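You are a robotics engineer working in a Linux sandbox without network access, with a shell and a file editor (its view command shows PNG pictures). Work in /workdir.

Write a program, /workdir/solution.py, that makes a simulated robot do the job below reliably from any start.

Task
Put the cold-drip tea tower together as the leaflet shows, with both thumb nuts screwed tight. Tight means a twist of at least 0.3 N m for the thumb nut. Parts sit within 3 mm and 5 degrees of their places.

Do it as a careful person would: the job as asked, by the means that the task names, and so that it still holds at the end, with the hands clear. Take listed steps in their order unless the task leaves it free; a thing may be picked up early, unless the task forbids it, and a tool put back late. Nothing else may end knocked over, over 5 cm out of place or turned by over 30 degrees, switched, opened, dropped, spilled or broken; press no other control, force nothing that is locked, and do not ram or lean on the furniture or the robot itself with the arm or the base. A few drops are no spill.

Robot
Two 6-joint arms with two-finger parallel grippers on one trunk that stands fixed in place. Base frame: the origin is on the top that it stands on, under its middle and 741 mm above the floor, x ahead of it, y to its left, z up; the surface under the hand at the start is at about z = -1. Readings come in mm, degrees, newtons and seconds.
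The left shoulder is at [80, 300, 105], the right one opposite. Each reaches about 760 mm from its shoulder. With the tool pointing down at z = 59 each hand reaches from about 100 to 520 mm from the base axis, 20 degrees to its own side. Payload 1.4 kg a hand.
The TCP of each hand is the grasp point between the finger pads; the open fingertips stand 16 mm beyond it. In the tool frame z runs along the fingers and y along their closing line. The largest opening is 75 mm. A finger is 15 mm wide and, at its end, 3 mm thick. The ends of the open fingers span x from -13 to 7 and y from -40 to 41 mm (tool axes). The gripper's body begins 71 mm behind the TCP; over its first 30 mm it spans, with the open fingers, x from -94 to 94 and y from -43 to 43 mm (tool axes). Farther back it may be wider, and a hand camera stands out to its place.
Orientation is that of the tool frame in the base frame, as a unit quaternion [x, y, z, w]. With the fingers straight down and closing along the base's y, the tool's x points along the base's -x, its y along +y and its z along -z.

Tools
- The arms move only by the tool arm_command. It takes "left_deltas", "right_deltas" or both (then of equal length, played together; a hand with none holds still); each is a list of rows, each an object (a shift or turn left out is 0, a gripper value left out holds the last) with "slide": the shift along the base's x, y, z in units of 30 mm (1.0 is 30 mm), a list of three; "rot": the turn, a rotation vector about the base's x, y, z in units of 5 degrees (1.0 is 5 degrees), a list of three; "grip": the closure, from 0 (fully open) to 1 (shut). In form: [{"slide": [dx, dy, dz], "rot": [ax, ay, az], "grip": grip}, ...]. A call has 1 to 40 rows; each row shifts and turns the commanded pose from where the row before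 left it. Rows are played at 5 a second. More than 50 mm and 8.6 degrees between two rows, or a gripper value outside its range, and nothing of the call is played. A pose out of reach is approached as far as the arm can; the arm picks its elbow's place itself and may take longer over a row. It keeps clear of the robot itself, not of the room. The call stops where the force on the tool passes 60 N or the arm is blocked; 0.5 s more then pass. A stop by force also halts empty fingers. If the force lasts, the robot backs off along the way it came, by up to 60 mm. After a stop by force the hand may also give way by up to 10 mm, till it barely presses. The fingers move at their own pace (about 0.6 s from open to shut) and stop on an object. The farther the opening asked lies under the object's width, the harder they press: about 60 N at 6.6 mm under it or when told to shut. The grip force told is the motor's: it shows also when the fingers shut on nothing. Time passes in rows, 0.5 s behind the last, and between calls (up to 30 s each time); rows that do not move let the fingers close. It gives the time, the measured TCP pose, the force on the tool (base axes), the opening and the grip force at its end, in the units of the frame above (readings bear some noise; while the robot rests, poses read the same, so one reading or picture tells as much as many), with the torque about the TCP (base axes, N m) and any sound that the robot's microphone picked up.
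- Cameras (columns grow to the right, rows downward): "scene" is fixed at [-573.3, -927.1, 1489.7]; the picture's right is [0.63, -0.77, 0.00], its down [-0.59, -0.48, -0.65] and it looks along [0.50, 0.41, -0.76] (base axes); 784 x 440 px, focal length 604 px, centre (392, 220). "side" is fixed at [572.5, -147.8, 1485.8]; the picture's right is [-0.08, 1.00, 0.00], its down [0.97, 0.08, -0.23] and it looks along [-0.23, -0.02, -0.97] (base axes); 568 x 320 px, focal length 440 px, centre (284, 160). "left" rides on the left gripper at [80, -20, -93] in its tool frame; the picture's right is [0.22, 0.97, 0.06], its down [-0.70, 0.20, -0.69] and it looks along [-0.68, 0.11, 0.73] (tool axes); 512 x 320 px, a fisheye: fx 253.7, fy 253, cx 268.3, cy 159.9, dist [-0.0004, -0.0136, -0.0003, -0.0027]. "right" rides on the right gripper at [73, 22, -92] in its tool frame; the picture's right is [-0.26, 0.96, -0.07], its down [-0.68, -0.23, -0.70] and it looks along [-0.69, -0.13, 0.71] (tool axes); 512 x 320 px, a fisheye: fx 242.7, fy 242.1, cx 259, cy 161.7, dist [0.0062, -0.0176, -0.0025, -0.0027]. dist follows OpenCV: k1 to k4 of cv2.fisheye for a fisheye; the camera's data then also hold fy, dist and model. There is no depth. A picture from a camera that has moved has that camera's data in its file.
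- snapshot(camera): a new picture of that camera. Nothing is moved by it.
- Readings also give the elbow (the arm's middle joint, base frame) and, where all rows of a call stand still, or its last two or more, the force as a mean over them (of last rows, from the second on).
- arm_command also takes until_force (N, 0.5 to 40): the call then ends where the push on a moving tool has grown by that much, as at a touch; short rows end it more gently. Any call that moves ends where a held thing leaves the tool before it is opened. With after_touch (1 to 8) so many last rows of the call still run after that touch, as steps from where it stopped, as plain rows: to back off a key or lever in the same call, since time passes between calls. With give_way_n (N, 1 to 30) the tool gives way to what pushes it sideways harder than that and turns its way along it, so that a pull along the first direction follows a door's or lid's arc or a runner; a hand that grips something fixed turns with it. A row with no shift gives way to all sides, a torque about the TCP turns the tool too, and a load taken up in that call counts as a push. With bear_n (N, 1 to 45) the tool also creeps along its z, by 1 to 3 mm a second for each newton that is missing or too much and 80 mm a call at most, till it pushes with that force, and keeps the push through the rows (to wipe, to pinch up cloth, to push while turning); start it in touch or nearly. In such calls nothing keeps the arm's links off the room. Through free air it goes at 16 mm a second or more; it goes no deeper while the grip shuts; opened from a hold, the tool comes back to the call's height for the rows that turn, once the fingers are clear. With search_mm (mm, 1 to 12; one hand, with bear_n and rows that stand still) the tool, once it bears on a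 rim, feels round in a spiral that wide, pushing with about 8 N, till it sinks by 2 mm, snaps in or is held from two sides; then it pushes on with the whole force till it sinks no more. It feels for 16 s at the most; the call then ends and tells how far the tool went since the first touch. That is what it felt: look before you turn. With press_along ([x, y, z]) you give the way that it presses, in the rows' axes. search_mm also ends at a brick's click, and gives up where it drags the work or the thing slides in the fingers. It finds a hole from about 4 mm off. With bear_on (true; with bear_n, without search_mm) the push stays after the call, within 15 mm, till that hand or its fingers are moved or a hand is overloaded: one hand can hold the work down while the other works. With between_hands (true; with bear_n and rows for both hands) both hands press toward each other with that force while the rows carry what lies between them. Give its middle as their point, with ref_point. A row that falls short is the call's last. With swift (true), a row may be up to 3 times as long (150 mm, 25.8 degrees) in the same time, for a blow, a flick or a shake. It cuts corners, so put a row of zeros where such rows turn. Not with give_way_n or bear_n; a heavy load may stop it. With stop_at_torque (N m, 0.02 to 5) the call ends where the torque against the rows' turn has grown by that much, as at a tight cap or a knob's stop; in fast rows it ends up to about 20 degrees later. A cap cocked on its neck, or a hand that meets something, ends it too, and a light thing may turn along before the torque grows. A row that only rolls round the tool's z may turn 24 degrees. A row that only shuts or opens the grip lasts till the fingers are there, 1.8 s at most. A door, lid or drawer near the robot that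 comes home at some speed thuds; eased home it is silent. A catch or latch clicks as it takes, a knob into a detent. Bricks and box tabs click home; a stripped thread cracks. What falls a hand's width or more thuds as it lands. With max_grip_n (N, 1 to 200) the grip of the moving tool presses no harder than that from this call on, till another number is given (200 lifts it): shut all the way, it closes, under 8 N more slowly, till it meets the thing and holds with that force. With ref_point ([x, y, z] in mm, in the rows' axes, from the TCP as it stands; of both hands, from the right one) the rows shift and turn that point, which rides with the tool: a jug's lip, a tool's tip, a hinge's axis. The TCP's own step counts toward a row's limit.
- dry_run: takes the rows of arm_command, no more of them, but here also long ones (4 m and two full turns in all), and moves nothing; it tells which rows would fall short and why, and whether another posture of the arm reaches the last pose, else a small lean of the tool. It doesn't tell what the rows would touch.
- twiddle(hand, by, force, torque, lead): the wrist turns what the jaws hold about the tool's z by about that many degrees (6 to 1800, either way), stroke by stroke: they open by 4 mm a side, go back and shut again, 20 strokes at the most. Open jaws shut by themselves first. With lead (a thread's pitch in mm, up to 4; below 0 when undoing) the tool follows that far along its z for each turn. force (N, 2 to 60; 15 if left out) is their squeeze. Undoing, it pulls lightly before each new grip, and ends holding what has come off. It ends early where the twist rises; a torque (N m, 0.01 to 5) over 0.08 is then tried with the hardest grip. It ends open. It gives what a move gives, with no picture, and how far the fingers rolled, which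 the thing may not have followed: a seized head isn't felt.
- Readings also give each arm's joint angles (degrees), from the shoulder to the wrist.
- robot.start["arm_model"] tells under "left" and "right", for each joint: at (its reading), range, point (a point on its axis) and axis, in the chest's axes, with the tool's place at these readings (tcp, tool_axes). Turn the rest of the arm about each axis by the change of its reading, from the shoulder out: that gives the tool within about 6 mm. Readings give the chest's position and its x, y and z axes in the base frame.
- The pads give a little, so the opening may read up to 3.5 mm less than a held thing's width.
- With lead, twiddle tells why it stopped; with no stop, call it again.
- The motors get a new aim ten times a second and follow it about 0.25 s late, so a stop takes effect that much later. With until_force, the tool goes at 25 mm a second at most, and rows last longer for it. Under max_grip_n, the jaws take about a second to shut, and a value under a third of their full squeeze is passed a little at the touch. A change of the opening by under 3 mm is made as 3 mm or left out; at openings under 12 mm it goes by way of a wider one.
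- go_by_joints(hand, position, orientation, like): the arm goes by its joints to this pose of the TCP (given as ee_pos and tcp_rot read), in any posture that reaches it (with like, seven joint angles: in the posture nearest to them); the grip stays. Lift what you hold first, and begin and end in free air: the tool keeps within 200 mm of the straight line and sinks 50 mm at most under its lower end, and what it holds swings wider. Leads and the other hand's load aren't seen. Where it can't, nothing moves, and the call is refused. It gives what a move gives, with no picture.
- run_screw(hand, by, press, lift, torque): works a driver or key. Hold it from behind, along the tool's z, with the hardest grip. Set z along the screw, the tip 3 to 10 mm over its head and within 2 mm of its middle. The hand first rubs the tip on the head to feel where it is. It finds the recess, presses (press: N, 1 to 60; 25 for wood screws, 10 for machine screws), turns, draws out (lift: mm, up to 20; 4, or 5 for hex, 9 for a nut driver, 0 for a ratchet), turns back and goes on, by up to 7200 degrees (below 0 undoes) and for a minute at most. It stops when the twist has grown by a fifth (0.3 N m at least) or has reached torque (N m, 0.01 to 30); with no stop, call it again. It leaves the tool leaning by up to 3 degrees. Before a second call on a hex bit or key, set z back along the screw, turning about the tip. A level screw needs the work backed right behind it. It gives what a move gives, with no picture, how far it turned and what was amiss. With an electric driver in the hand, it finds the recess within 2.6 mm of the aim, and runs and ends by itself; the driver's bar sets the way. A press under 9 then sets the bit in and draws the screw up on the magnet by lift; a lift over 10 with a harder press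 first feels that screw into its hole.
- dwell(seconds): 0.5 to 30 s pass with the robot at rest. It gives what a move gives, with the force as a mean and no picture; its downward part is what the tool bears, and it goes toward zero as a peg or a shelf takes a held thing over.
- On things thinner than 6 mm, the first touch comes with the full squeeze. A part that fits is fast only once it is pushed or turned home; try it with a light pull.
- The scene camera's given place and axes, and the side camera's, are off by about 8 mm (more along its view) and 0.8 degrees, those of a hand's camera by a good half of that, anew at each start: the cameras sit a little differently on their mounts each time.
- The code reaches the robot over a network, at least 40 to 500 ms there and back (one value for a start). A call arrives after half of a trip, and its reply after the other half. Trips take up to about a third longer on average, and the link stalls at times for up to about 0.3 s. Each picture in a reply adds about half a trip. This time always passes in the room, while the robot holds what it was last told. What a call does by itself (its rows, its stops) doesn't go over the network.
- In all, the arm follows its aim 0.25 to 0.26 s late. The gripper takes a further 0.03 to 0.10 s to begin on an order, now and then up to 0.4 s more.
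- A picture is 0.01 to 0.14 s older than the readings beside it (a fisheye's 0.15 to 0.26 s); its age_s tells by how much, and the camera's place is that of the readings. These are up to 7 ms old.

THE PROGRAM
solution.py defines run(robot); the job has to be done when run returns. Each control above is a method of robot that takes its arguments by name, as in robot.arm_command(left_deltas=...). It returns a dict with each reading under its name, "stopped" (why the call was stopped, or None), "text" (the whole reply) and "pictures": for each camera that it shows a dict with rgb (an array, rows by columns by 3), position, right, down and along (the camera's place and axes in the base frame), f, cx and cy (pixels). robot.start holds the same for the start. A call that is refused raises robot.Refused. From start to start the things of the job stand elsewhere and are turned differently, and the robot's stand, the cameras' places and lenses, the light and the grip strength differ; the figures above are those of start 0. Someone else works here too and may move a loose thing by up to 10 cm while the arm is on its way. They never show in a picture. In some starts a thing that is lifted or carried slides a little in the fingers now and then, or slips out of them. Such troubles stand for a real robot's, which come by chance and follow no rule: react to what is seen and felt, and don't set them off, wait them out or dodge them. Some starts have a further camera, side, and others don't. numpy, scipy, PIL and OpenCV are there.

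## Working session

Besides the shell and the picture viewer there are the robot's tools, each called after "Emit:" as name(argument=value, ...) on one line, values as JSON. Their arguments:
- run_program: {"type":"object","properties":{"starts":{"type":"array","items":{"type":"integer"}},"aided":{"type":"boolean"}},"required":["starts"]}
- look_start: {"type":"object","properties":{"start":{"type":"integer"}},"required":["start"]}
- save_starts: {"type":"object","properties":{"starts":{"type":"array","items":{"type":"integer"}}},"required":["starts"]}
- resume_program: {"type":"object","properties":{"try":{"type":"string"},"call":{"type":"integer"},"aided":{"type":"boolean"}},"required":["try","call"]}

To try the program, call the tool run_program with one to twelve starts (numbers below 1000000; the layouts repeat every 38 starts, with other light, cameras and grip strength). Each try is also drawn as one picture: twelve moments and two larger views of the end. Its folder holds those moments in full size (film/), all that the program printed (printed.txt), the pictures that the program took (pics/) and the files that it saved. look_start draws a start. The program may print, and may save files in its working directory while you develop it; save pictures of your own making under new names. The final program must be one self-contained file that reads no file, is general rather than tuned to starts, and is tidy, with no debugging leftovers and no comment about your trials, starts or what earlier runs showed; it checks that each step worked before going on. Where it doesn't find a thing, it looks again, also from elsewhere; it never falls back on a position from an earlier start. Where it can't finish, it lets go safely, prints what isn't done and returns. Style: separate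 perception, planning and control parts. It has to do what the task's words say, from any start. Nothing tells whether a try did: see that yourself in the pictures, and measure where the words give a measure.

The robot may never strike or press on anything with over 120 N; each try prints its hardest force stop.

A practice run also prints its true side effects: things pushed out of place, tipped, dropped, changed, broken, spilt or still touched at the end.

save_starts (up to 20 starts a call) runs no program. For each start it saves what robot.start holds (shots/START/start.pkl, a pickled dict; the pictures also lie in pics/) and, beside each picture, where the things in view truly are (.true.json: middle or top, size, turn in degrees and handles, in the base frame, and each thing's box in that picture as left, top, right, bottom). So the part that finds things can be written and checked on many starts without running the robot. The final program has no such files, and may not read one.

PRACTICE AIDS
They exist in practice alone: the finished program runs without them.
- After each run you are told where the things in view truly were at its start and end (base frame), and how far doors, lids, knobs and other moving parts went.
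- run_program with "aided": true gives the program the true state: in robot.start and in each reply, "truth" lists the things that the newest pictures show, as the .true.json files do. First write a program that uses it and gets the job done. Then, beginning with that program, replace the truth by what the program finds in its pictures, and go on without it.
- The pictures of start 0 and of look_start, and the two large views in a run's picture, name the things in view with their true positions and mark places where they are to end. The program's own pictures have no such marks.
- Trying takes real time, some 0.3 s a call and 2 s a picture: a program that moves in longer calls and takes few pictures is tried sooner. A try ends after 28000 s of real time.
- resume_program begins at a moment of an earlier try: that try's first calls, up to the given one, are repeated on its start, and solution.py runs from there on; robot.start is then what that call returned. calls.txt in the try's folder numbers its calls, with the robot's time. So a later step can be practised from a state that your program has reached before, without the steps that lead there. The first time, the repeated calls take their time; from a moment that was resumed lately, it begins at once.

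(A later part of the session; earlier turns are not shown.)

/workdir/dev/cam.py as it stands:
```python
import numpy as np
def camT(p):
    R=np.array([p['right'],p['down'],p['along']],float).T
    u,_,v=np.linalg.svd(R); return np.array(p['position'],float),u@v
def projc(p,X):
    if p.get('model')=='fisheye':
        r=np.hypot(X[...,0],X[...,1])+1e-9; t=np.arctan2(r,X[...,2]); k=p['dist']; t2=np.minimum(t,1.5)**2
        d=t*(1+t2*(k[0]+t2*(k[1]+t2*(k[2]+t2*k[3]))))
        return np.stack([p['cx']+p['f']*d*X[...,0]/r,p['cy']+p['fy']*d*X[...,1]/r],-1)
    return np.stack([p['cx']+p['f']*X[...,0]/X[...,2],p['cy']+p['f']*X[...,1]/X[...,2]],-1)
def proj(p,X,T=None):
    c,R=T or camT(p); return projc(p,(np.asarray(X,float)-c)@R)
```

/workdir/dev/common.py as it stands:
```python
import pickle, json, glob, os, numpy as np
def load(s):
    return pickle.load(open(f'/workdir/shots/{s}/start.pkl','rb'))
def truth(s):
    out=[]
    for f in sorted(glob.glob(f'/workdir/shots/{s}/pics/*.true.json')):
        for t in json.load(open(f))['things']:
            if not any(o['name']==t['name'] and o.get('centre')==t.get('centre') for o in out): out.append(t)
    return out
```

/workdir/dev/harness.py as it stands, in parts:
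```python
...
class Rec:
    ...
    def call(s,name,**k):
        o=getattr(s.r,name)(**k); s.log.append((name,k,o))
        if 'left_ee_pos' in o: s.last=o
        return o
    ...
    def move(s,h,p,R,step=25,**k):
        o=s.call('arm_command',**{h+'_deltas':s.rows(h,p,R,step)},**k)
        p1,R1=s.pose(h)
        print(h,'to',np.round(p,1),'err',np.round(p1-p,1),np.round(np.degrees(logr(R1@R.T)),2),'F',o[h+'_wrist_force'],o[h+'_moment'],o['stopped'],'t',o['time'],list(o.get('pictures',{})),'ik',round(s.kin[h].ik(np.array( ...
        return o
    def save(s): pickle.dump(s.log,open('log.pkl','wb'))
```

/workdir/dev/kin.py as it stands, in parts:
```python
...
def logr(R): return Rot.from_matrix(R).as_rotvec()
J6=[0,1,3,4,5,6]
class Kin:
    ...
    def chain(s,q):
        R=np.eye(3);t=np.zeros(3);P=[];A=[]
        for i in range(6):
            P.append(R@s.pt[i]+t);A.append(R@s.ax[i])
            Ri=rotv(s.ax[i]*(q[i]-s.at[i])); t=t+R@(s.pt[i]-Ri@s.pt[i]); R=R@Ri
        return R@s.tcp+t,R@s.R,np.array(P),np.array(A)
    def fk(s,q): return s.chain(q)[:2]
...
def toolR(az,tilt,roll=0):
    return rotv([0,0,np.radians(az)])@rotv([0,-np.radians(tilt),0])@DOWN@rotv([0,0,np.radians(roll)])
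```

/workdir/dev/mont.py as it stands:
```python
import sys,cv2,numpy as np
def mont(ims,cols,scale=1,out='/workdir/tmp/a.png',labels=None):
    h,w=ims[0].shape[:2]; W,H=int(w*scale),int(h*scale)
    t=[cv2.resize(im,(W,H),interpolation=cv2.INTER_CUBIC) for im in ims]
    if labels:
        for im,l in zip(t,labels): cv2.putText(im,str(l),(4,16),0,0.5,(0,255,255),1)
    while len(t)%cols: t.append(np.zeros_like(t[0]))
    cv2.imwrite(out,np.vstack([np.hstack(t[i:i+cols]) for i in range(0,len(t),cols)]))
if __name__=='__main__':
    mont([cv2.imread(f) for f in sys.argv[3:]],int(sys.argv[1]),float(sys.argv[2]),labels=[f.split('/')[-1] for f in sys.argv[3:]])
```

View /workdir/tmp/a.png

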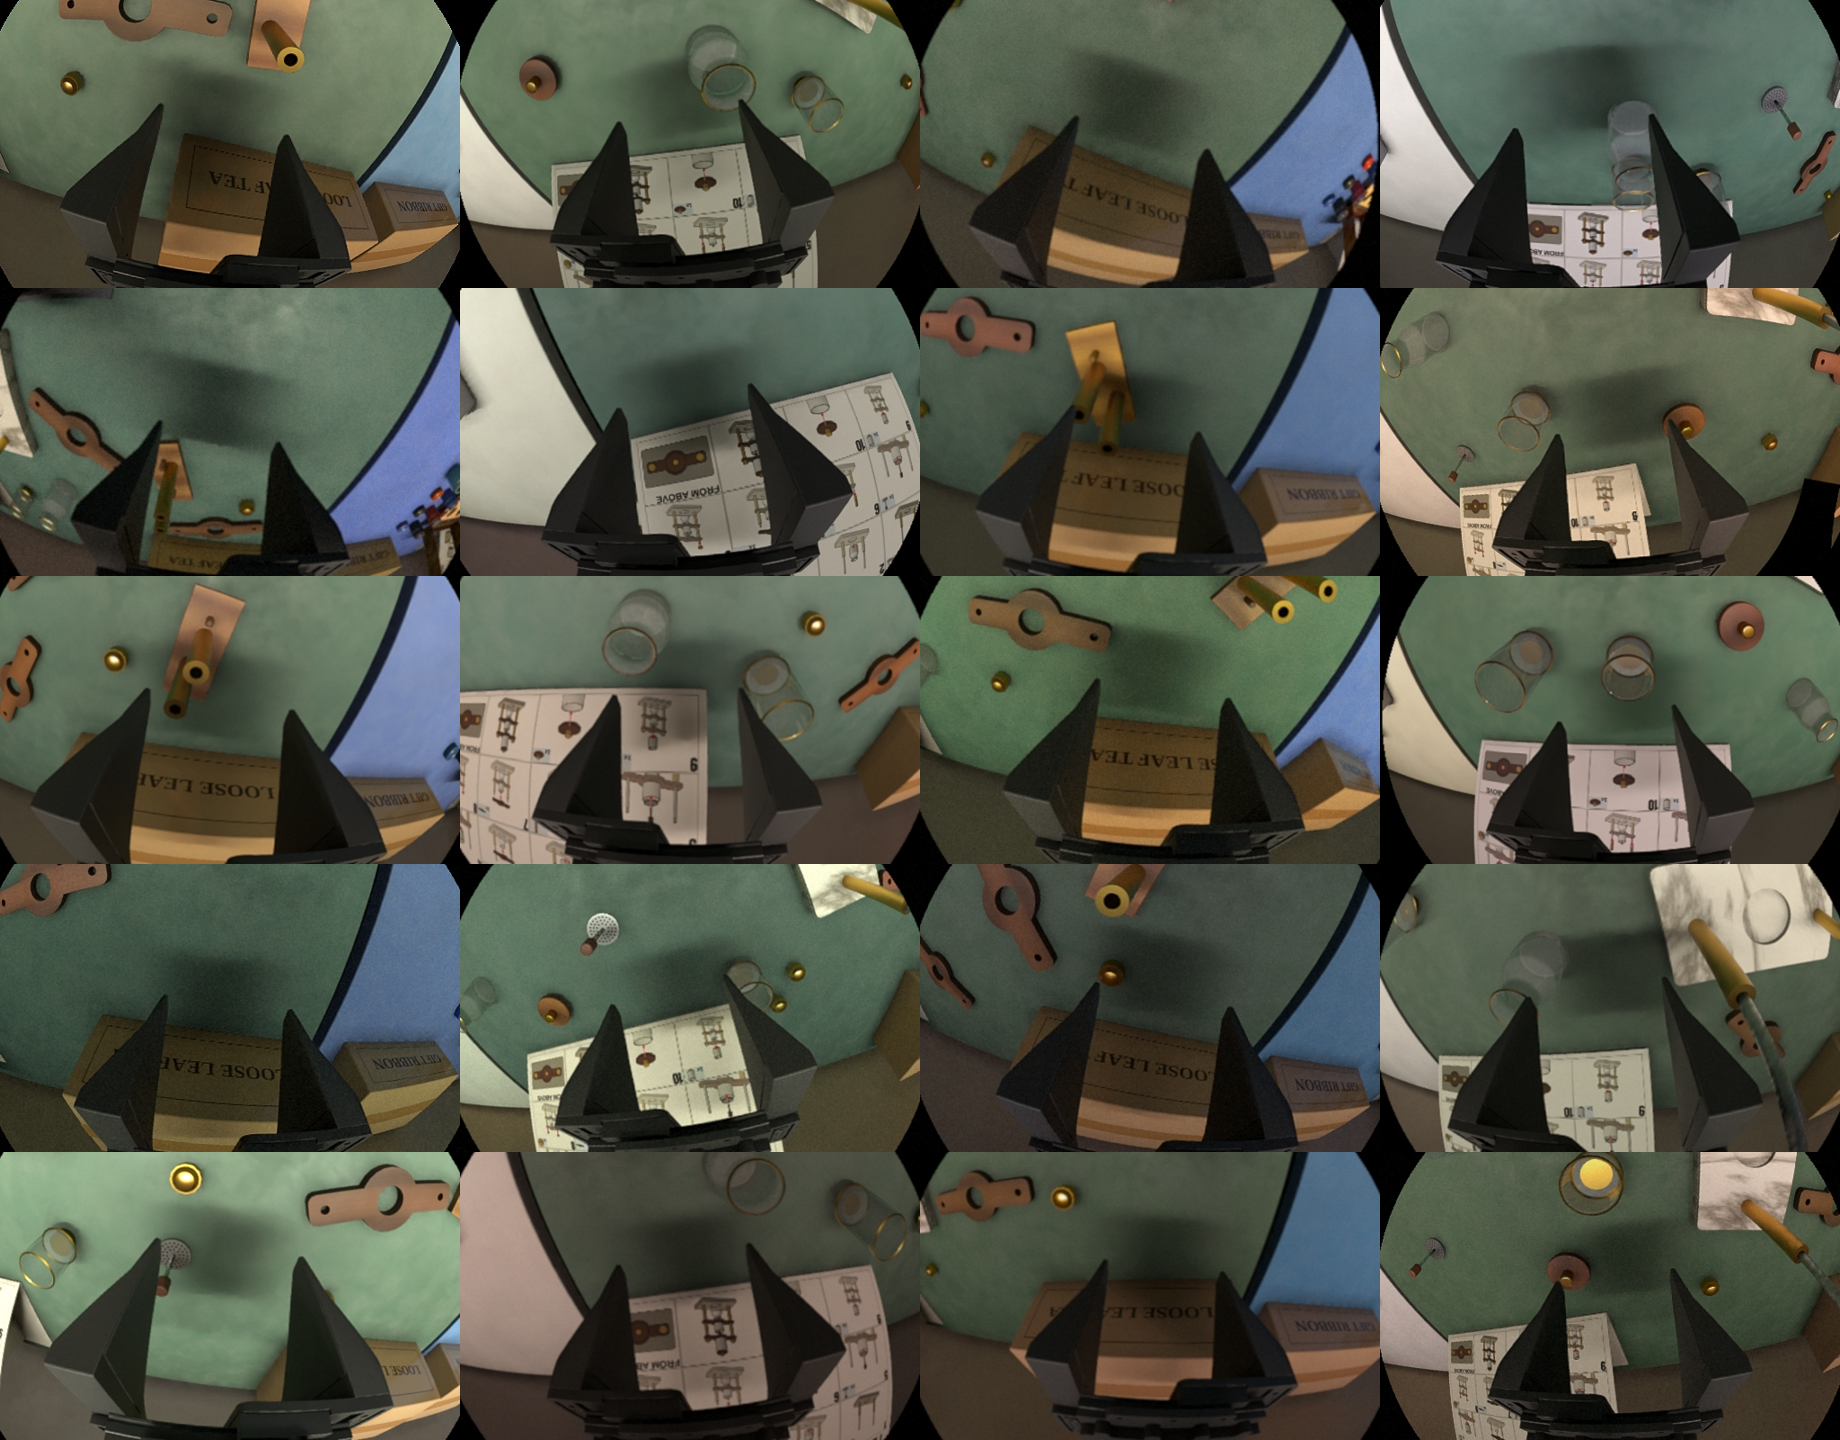

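```bash
cd /workdir/dev; python3 -c "
from common import *
for s in range(38):
    d=load(s)
    if abs(d['left_ee_pos'][0]-398)+abs(d['right_ee_pos'][0]-398)+abs(d['right_ee_pos'][1]+298)+abs(d['left_ee_pos'][1]-298)+abs(d['left_ee_pos'][2]-131)+abs(d['right_ee_pos'][2]-131)>15: print(s,d['left_ee_pos'],d['right_ee_pos'],d['left_joint angles'],d['right_joint angles'])
"
cat > e1.py <<'EOF'
def run(robot):
    r=Rec(robot); t0=time.time()
    try:
        r.move('left',[400,300,330],toolR(0,60)); r.move('right',[400,-300,330],toolR(0,60))
        r.move('right',[520,-130,400],toolR(20,90))
        r.move('left',[400,30,350],toolR(-65,60))
        for roll in (0,45,90):
            r.move('right',[520,-130,400],toolR(20,90,roll)); r.call('snapshot',camera='left')
        r.call('snapshot',camera='right')
        for g in (0.5,0.8,1.0):
            o=r.call('arm_command',right_deltas=[{'grip':g}]); print(g,o['right_finger_gap'],o['right_gripper_force'],o['time']); r.call('snapshot',camera='right')
        for roll in (90,0,-90):
            r.move('right',[520,-130,400],toolR(20,90,roll)); r.call('snapshot',camera='left')
        r.call('snapshot',camera='scene')
    finally: r.save()
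EOF
cat kin.py harness.py e1.py > ../solution.py
```

```text
2 [397.2, 297.2, 133.0] [232.0, -501.0, 130.8] [0.3, 24.9, 0.0, 72.3, 82.9, 89.8, 0.5] [-42.7, 4.8, 0.0, 98.3, 76.7, 90.5, -42.4]
3 [158.5, 539.6, 132.4] [398.9, -297.6, 131.2] [-59.0, 1.3, 0.0, 101.7, 76.8, 90.5, -58.7] [0.2, 24.8, 0.0, 72.8, 82.1, 89.7, 0.5]
8 [397.8, 297.1, 131.4] [306.9, -297.9, 130.5] [0.3, 24.9, 0.0, 72.7, 82.4, 89.7, 0.4] [0.3, 4.1, 0.0, 99.2, 76.8, 89.7, 0.0]
9 [399.6, 297.0, 119.1] [398.9, -297.8, 130.9] [0.3, 24.5, 0.0, 75.9, 79.1, 89.7, 0.5] [0.2, 24.8, 0.0, 72.9, 82.0, 89.8, 0.5]
33 [398.7, 297.3, 124.2] [399.6, -297.2, 124.8] [0.2, 24.7, 0.0, 74.6, 80.5, 89.7, 0.5] [0.3, 24.7, 0.0, 74.3, 80.5, 89.7, 0.5]
35 [399.1, 297.4, 113.4] [398.6, -297.1, 130.9] [0.2, 24.5, 0.0, 77.3, 77.9, 89.7, 0.5] [0.3, 24.8, 0.0, 72.9, 82.1, 89.6, 0.3]
```

Emit:
run_program(starts=[4], aided=true)

```text
start 4: the program ran to its end; ended at 31 s after 24 calls; force stops 0; side effects: none; picture: runs/005_start4/film.png
truly, at the start (base frame, mm): marble tower base middle [239.0, -134.0, 115.0], turned -2.0 degrees; glass carafe middle [302.0, -517.0, 39.0], turned -10.0 degrees; walnut shelf middle [206.0, 136.0, 1.0], turned 175.0 degrees; walnut shelf middle [399.0, 87.0, 1.0], turned -93.0 degrees; short glass beaker middle [434.0, -406.0, 28.0], turned 51.0 degrees; tall glass beaker middle [218.0, -355.0, 42.0], turned 59.0 degrees; leaf press middle [514.0, -581.0, 28.0], turned 148.0 degrees; walnut lid middle [486.0, -214.0, 10.0], turned -144.0 degrees; brass sleeve middle [423.0, 256.0, 46.0], turned 165.0 degrees; brass sleeve middle [452.0, 283.0, 46.0], turned -111.0 degrees; thumb nut middle [547.0, -50.0, 6.0], turned -1.0 degrees; thumb nut middle [314.0,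 21.0, 6.0], turned -82.0 degrees; peg board middle [434.0, 264.0, 9.0], turned -65.0 degrees; tea leaf carton middle [636.0, 310.0, 60.0], turned -85.0 degrees; leaflet middle [680.0, -467.0, 120.0], turned -82.0 degrees; ribbon carton middle [600.0, 689.0, 49.0], turned -85.0 degrees
truly, at the end (base frame, mm): marble tower base middle [239.0, -134.0, 115.0], turned -2.0 degrees; glass carafe middle [302.0, -517.0, 39.0], turned -10.0 degrees; walnut shelf middle [206.0, 136.0, 1.0], turned 175.0 degrees; walnut shelf middle [399.0, 87.0, 1.0], turned -93.0 degrees; short glass beaker middle [434.0, -406.0, 28.0], turned 51.0 degrees; tall glass beaker middle [218.0, -355.0, 42.0], turned 59.0 degrees; leaf press middle [514.0, -581.0, 28.0], turned 148.0 degrees; walnut lid middle [486.0, -214.0, 10.0], turned -144.0 degrees; brass sleeve middle [423.0, 256.0, 46.0], turned 165.0 degrees; brass sleeve middle [452.0, 283.0, 46.0], turned -111.0 degrees; thumb nut middle [547.0, -50.0, 6.0], turned -1.0 degrees; thumb nut middle [314.0, 21.0, 6.0], turned -82.0 degrees; peg board middle [434.0, 264.0, 9.0], turned -65.0 degrees
left to [400 300 330] err [-0.6 -0.9 -2.1] [-0.17  0.51  0.3 ] F [0.0, 0.3, -1.6] [0.0, -0.03, -0.02] None t 2.6 [] ik 0.0
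right to [ 400 -300  330] err [-1.1  0.  -1.8] [-0.06  0.51  0.1 ] F [-2.0, 0.2, -1.8] [0.06, 0.04, 0.0] None t 5.6 [] ik 0.0
right to [ 520 -130  400] err [-1.6 -0.6 -1.2] [ 0.04  0.25 -0.21] F [-2.0, -1.4, -1.2] [-0.02, 0.14, -0.06] None t 8.1 [] ik 0.0
left to [400  30 350] err [0.7 1.4 0.1] [-0.01 -0.15  0.56] F [2.1, -1.6, 3.4] [0.01, 0.06, 0.11] None t 11.0 [] ik 0.0
right to [ 520 -130  400] err [-1.6 -0.7 -1.2] [ 0.04  0.25 -0.21] F [-2.5, -0.8, -1.2] [0.02, 0.07, 0.0] None t 11.9 [] ik 0.0
right to [ 520 -130  400] err [ 0.4  0.3 -1. ] [-0.55  0.36 -0.25] F [2.1, 1.8, 2.4] [-0.05, 0.04, -0.07] None t 14.5 [] ik 0.0
right to [ 520 -130  400] err [ 0.5  0.4 -1.4] [-0.38  0.17 -0.19] F [0.7, 0.3, 1.9] [-0.03, 0.02, -0.03] None t 17.0 [] ik 0.0
0.5 38.1 0.0 18.6
0.8 15.0 0.0 19.9
1.0 0.0 39.0 21.2
right to [ 520 -130  400] err [ 0.1  0.6 -1. ] [-0.29  0.3  -0.19] F [1.6, 0.5, -1.4] [0.01, -0.02, 0.01] None t 22.3 [] ik 0.0
right to [ 520 -130  400] err [-0.5  0.4  1.2] [ 0.11 -0.15  0.28] F [-0.4, -1.4, 0.2] [-0.02, 0.01, -0.08] None t 26.2 [] ik 0.0
right to [ 520 -130  400] err [ 0.2  1.  -1.8] [-0.17  0.32  0.15] F [5.3, 1.3, 3.7] [-0.04, 0.12, 0.04] None t 30.2 [] ik 0.0
```

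```bash
cd /workdir; python3 dev/mont.py 3 1.25 $(ls runs/005_start4/pics/*.png | grep -v 000_ )
```

```text
(no output)
```

View /workdir/tmp/a.png

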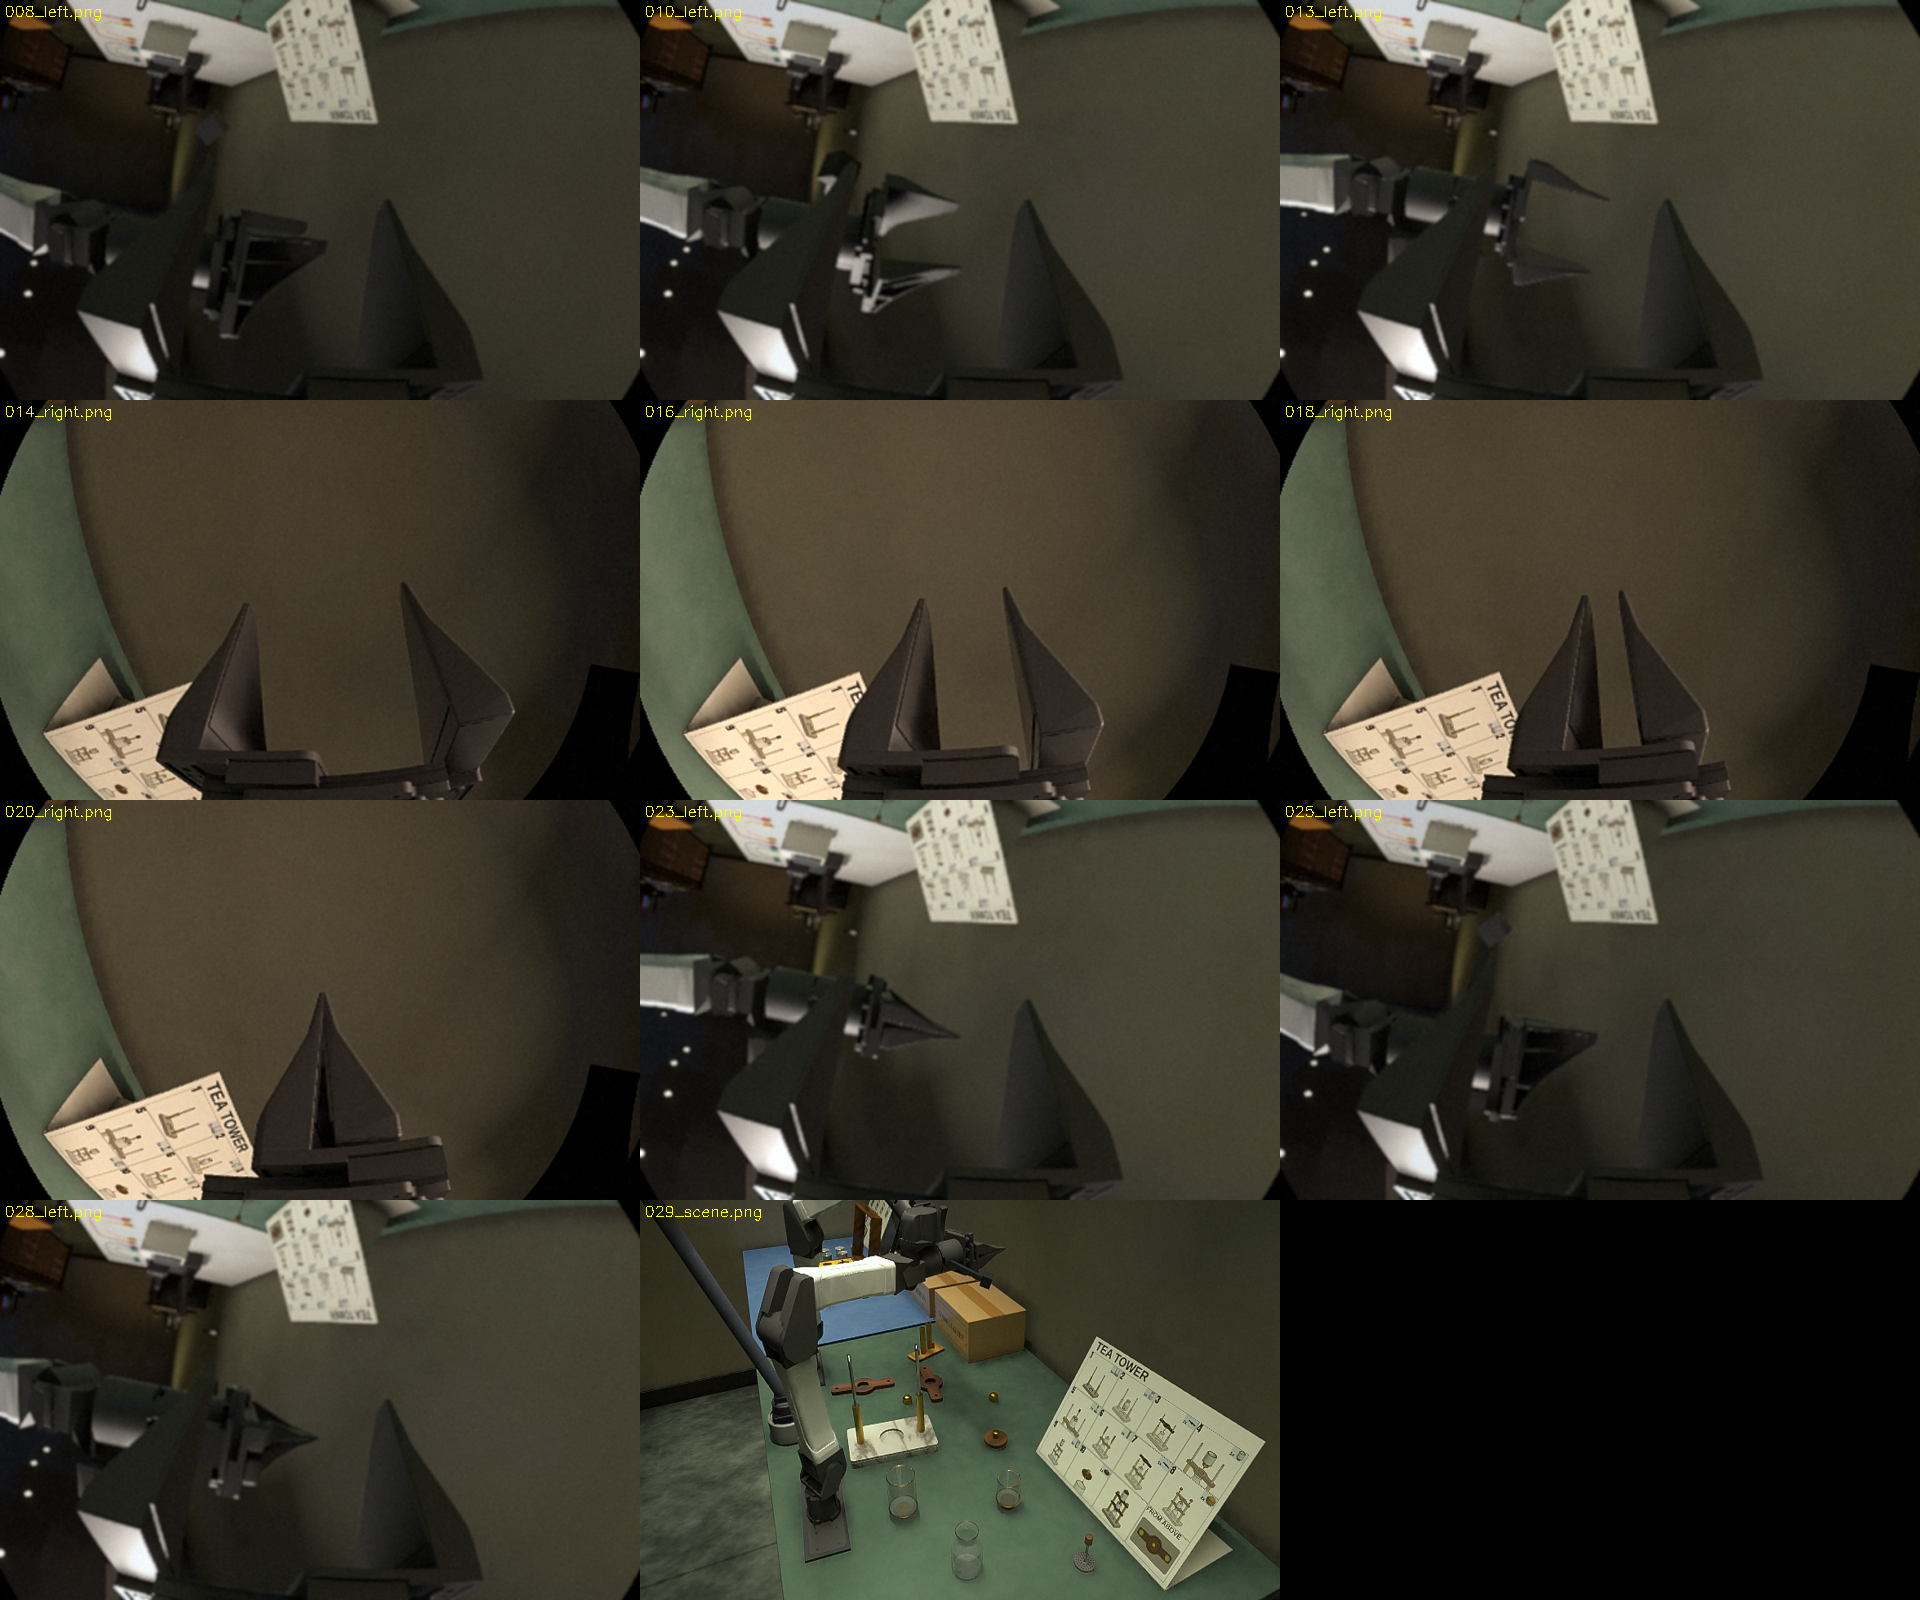

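```bash
cd /workdir/dev; python3 -c "
from common import *; from kin import *; from cam import *
np.set_printoptions(precision=2,suppress=True,linewidth=200)
for f in('004_start0','005_start4'):
  L=pickle.load(open(f'../runs/{f}/log.pkl','rb'))
  K={h:Kin(L[0][2],h) for h in('left','right')}
  for h in K:
    k=K[h];E=[]
    for name,kw,o in L:
        if 'left_ee_pos' in o:
            last=o
            q=np.radians(np.array(o[h+'_joint angles'])[J6]);p,R=k.fk(q)
            E.append(np.r_[p-o[h+'_ee_pos'],np.degrees(logr(R@Rot.from_quat(o[h+'_tcp_rot']).as_matrix().T))])
        if h in o['pictures']:
            C,Rc=camT(o['pictures'][h]);R=Rot.from_quat(last[h+'_tcp_rot']).as_matrix();print('  cam',R.T@(C-last[h+'_ee_pos']),np.degrees(logr(R.T@Rc)))
    print(f,h,np.abs(E).max(0))
G=[]
for s in range(38):
  for h in('left','right'):
    k=Kin(load(s),h); p,R,P,A=k.chain(np.radians([0,0,90,90,90,0])); G.append(np.r_[p*[1,np.sign(p[1]),1],P[:,[0,2]].ravel(),R.ravel()])
print(np.mean(G,0),np.std(G,0),sep='\n')
"
```

```text
  cam [ 78.57 -18.89 -93.02] [-34.05 -31.9   72.05]
  cam [ 78.7  -19.23 -92.64] [-34.06 -31.89  71.98]
  cam [ 78.92 -19.12 -92.78] [-34.08 -31.97  71.98]
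  cam [ 78.67 -18.92 -92.91] [-34.01 -31.93  72.03]
  cam [ 78.73 -19.3  -92.99] [-34.2  -31.95  71.85]
  cam [ 78.63 -19.03 -93.13] [-34.01 -31.95  71.95]
004_start0 left [0.44 0.59 0.43 0.09 0.13 0.13]
  cam [ 72.95  21.36 -91.17] [-34.51 -38.02 100.67]
  cam [ 73.19  21.02 -91.18] [-34.67 -37.9  100.59]
  cam [ 73.11  21.11 -91.76] [-34.71 -37.86 100.54]
  cam [ 72.78  20.97 -91.14] [-34.51 -37.9  100.72]
004_start0 right [0.43 0.35 0.5  0.06 0.13 0.07]
  cam [ 82.49 -18.04 -96.02] [-35.08 -25.86  71.22]
  cam [ 82.64 -18.05 -96.04] [-35.07 -25.82  71.33]
  cam [ 82.56 -18.05 -96.09] [-35.08 -25.82  71.33]
  cam [ 82.64 -18.05 -96.04] [-35.08 -25.82  71.33]
  cam [ 82.64 -18.05 -96.04] [-35.08 -25.82  71.33]
  cam [ 82.64 -18.05 -96.04] [-35.08 -25.82  71.33]
  cam [ 82.66 -18.14 -96.08] [-35.08 -25.82  71.33]
005_start4 left [0.49 0.14 0.37 0.08 0.09 0.12]
  cam [ 86.2   16.06 -95.04] [-28.38 -31.86  94.92]
  cam [ 85.89  16.18 -95.06] [-28.35 -31.8   95.02]
  cam [ 86.02  16.2  -94.92] [-28.33 -31.72  94.97]
  cam [ 86.37  15.9  -95.01] [-28.39 -31.79  94.94]
  cam [ 86.18  15.92 -94.89] [-28.44 -31.67  95.08]
005_start4 right [0.43 0.57 0.79 0.11 0.15 0.14]
[281.02 300.   188.71  60.03  64.08  80.03 104.98  80.01 369.01 325.02 429.01 364.52 355.02 325.02 319.71  -1.     0.    -0.     0.     1.    -0.     0.    -0.    -1.  ]
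[0.09 0.09 0.09 0.09 0.1  0.09 0.1  0.09 0.11 0.1  0.1  0.09 0.1  0.09 0.1  0.   0.   0.   0.   0.   0.   0.   0.   0.  ]
```

```bash
mkdir -p /workdir/src; cd /workdir/src; cat > a_geometry.py <<'EOF'
"""Assembles the cold-drip tea tower with two arms.

Units are mm, radians and newtons.  Poses are 4x4 matrices in the base frame.
The file has these parts: geometry, models (robot and kit), perception,
planning, control, and the job itself.
"""
import itertools

import cv2
import numpy as np
from scipy import ndimage, sparse
from scipy.spatial.transform import Rotation

HANDS = ("left", "right")
DEG = np.pi / 180
EX, EY, EZ = np.eye(3)


class Trouble(Exception):
    """A step could not be done or did not work."""


# =============================================================================
# Geometry
# =============================================================================

def norm(v):
    return np.sqrt(np.einsum("...i,...i", v, v))


def unit(v):
    v = np.asarray(v, float)
    return v / (norm(v)[..., None] + 1e-12)


def wrap(angle, period=2 * np.pi):
    return (angle + period / 2) % period - period / 2


def turn(vector):
    """Rotation matrices of rotation vectors."""
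    v = np.asarray(vector, float)
    angle = norm(v)[..., None, None] + 1e-12
    k = np.zeros(v.shape[:-1] + (3, 3))
    k[..., 2, 1], k[..., 0, 2], k[..., 1, 0] = v[..., 0], v[..., 1], v[..., 2]
    k = (k - k.swapaxes(-1, -2)) / angle
    return np.eye(3) + np.sin(angle) * k + (1 - np.cos(angle)) * (k @ k)


def turn_about(axis, angle):
    return turn(np.multiply.outer(angle, axis))


def turn_vector(rotation):
    return Rotation.from_matrix(rotation).as_rotvec()


def pose(position=(0, 0, 0), rotation=np.eye(3)):
    position, rotation = np.asarray(position, float), np.asarray(rotation)
    shape = np.broadcast_shapes(position.shape[:-1], rotation.shape[:-2])
    out = np.zeros(shape + (4, 4))
    out[..., :3, :3], out[..., :3, 3], out[..., 3, 3] = rotation, position, 1
    return out


def upright(position, yaw=0.0):
    return pose(position, turn_about(EZ, yaw))


def inverse(frame):
    back = frame[..., :3, :3].swapaxes(-1, -2)
    return pose(-(back @ frame[..., :3, 3:])[..., 0], back)


def apply(frame, points):
    """Maps a point (3) or points (n, 3) by one frame or by a stack of frames."""
    points = np.asarray(points, float)
    if points.ndim == 1:
        return frame[..., :3, :3] @ points + frame[..., :3, 3]
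    return points @ frame[..., :3, :3].swapaxes(-1, -2) + frame[..., None, :3, 3]


def shifted(frame, shift):
    return pose(frame[..., :3, 3] + shift, frame[..., :3, :3])


def nudged(frame, step):
    """The frame shifted by step[:3] and turned by step[3:] about its own origin."""
    return pose(frame[..., :3, 3] + step[..., :3], turn(step[..., 3:]) @ frame[..., :3, :3])


def step_between(start, end):
    """The step for which nudged(start, step) is end."""
    return np.r_[end[:3, 3] - start[:3, 3], turn_vector(end[:3, :3] @ start[:3, :3].T)]


def swung(frame, pivot, vector):
    """The frame turned by a rotation vector about a point."""
    return pose(pivot, turn(vector)) @ shifted(frame, -np.asarray(pivot))


def yaw_of(frame):
    return np.arctan2(frame[1, 0], frame[0, 0])


def lean_of(frame):
    return np.arccos(np.clip(frame[2, 2], -1, 1))


def tool_rotation(heading, tilt, roll=0.0):
    """Fingers pointing down, then tilted up towards a heading; they close level at roll 0."""
    down = np.diag([-1.0, 1.0, -1.0])
    return turn_about(EZ, heading) @ turn_about(-EY, tilt) @ down @ turn_about(EZ, roll)
EOF
cat > b_robot.py <<'EOF'


# =============================================================================
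# Model of the robot
# =============================================================================

class Kinematics:
    """Closed-form kinematics of one arm; joints are stacked along the last axis."""

    SHOULDER = np.array([20.0, 0.0, 105.0])
    UPPER_ARM = np.array([0.0, 0.0, 264.0])
    FOREARM = np.array([245.0, 0.0, 60.0])
    WRIST = np.array([0.0, 0.0, -74.0])
    TOOL = np.array([44.0, 0.0, 166.3])
    FLIP = np.diag([-1.0, 1.0, -1.0])
    LOW = np.array([-146, -86, 4, -87, -80, -116]) * DEG
    HIGH = np.array([146, 116, 172, 87, 80, 116]) * DEG

    def __init__(self, hand):
        self.foot = np.array([60.0, 300.0 if hand == "left" else -300.0, 0.0])

    def frames(self, q):
        """Frames of upper arm, forearm, wrist, hand motor and tool."""
        q = np.moveaxis(np.asarray(q, float), -1, 0)
        swivel = turn_about(EZ, q[0])
        upper = swivel @ turn_about(EY, q[1])
        fore = swivel @ turn_about(EY, q[1] + q[2] - np.pi / 2)
        wrist = swivel @ turn_about(EY, q[1] + q[2] + q[3] - np.pi)
        motor = wrist @ turn_about(-EX, q[4])
        tool = motor @ turn_about(-EZ, q[5]) @ self.FLIP
        shoulder = self.foot + swivel @ self.SHOULDER
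        elbow = shoulder + upper @ self.UPPER_ARM
        hinge = elbow + fore @ self.FOREARM
        centre = hinge + wrist @ self.WRIST
        return (pose(shoulder, upper), pose(elbow, fore), pose(hinge, wrist),
                pose(centre, motor), pose(centre + tool @ self.TOOL, tool))

    def tool(self, q):
        return self.frames(q)[-1]

    def axes(self, q):
        """A point on each joint's axis, the axes, and the links' frames."""
        upper, fore, wrist, motor, tool = frames = self.frames(q)
        zero = 0 * tool[..., :3, 3]
        points = [self.foot + zero] + [f[..., :3, 3] for f in (upper, fore, wrist, motor, motor)]
        axes = [EZ + zero] + 3 * [upper[..., :3, 1]] + [-wrist[..., :3, 0], tool[..., :3, 2]]
        return np.stack(points, -2), np.stack(axes, -2), frames

    def jacobian(self, q):
        points, axes, frames = self.axes(q)
        slide = np.cross(axes, frames[-1][..., None, :3, 3] - points)
        return np.concatenate([slide, axes], -1).swapaxes(-1, -2)

    def solve(self, tool):
        """Joints for tool poses, and their room to the limits (below 0: out of reach)."""
        rotation = tool[..., :3, :3]
        centre = tool[..., :3, 3] - rotation @ self.TOOL - self.foot
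        swivel = np.arctan2(centre[..., 1], centre[..., 0])
        m = turn_about(EZ, -swivel) @ rotation @ self.FLIP
        pitch = np.arctan2(m[..., 0, 2], m[..., 2, 2])
        side = np.arcsin(np.clip(m[..., 1, 2], -1, 1))
        roll = -np.arctan2(m[..., 1, 0], m[..., 1, 1])
        radius = np.hypot(centre[..., 0], centre[..., 1])
        out = radius - self.SHOULDER[0] - self.WRIST[2] * np.sin(pitch)
        up = centre[..., 2] - self.SHOULDER[2] - self.WRIST[2] * np.cos(pitch)
        a, b = norm(self.UPPER_ARM), norm(self.FOREARM)
        cosine = (out ** 2 + up ** 2 - a * a - b * b) / (2 * a * b)
        bend = np.arccos(np.clip(cosine, -1, 1))
        lift = np.arctan2(out, up) - np.arctan2(b * np.sin(bend), a + b * np.cos(bend))
        elbow = bend + np.arctan2(self.FOREARM[2], self.FOREARM[0])
        q = np.stack([swivel, lift, elbow, wrap(pitch + np.pi - lift - elbow), side, roll], -1)
        room = np.minimum(q - self.LOW, self.HIGH - q).min(-1)
        room = np.minimum(room, (bend - 12 * DEG) / 2 - np.maximum(cosine - 1, 0))
        return q, np.minimum(room, (radius - 70) / 200)


def beads(start, end, radius, count):
    """Spheres (x, y, z, r) along a line."""
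    return np.c_[np.linspace(start, end, count), np.broadcast_to(radius, count)]


UPPER_ARM_BODY = beads((0, 0, 60), (0, 0, 264), [42, 36, 36, 36, 42, 52], 6)
FOREARM_BODY = np.r_[beads((20, 0, 50), (245, 0, 60), [48, 36, 33, 33, 33, 33, 36, 44], 8)]
WRIST_BODY = np.array([[30, 0, -30, 36], [60, 0, -74, 42.0]])
PALM_BODY = np.r_[beads((-44, 0, -172), (-44, 0, -105), 35, 4),
                  beads((-5, -38, -84), (-5, 38, -84), 15, 5),
                  beads((-44, -32, -86), (-44, 32, -86), 18, 3),
                  beads((-83, -38, -84), (-83, 38, -84), 15, 5)]
FINGER_BODY = np.array([
    [0, 2, 11, 5], [-1, 3, 3, 6], [-8, 3, 0, 6], [0, 4, -8, 7], [-12, 4, -10, 7],
    [-2, 7, -22, 9], [-18, 7, -24, 9], [-4, 12, -38, 13], [-28, 11, -40, 13],
    [-6, 16, -58, 17], [-36, 15, -60, 17], [-66, 13, -64, 16.0]])


def hand_body(gap, camera):
    """Spheres, in the tool frame, that cover palm, fingers, camera and its stalk."""
    finger = FINGER_BODY + [0, gap / 2, 0, 0]
    housing = apply(camera, (0, 0, -12))
    return np.r_[finger, finger * [1, -1, 1, 1], PALM_BODY, [[*housing, 24]],
                 beads((-10, 0, -115), housing, 9, 6)]


def moved(frame, spheres):
    centres = apply(frame, spheres[:, :3])
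    return np.concatenate([centres, np.broadcast_to(spheres[:, 3:], centres.shape[:-1] + (1,))], -1)
EOF
cd ../dev; cat > lib.py <<'EOF'
import glob as _g
for _f in sorted(_g.glob('/workdir/src/*.py')): exec(compile(open(_f).read(),_f,'exec'))
import pickle,json,glob,os,sys,time
from common import load,truth
from cam import camT,proj,projc
from mont import mont
np.set_printoptions(precision=2,suppress=True,linewidth=200)
def rpose(o,h): return pose(o[h+'_ee_pos'],Rotation.from_quat(o[h+'_tcp_rot']).as_matrix())
EOF
python3 -c "
from lib import *
L=pickle.load(open('../runs/005_start4/log.pkl','rb'))
ims=[]
def draw(p,o,s0,hands,sc):
    im=cv2.resize(np.clip(255*(p['rgb'][...,::-1]/255.)**0.55,0,255).astype(np.uint8),None,fx=sc,fy=sc,interpolation=cv2.INTER_CUBIC)
    for h in hands:
        k=Kinematics(h);T=rpose(o,h);q,room=k.solve(T);F=k.frames(q);assert np.abs(F[-1]-T).max()<1e-6
        cam=inverse(rpose(s0,h))@pose(*camT(s0['pictures'][h]))
        S=np.r_[moved(F[0],UPPER_ARM_BODY),moved(F[1],FOREARM_BODY),moved(F[2],WRIST_BODY),moved(F[4],hand_body(o[h+'_finger_gap'],cam))]
        for s in S:
            u=proj(p,s[:3])*sc; cv2.circle(im,(int(u[0]),int(u[1])),int(sc*s[3]*p['f']/np.linalg.norm(s[:3]-p['position'])),(0,255,0),1)
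    return im
for name,kw,o in L:
    if 'left_ee_pos' in o: last=o
    if name=='snapshot' and kw['camera']=='left': ims.append(draw(o['pictures']['left'],last,L[0][2],['right'],3)[240:840,:900])
d=load(4);a=draw(d['pictures']['scene'],d,d,['right'],2)[100:700,200:1100]
d=load(1);b=draw(d['pictures']['scene'],d,d,['left'],2)[280:880,380:1280]
mont([ims[0],ims[2],a,b],2,0.9)
"
```

```text
(no output)
```

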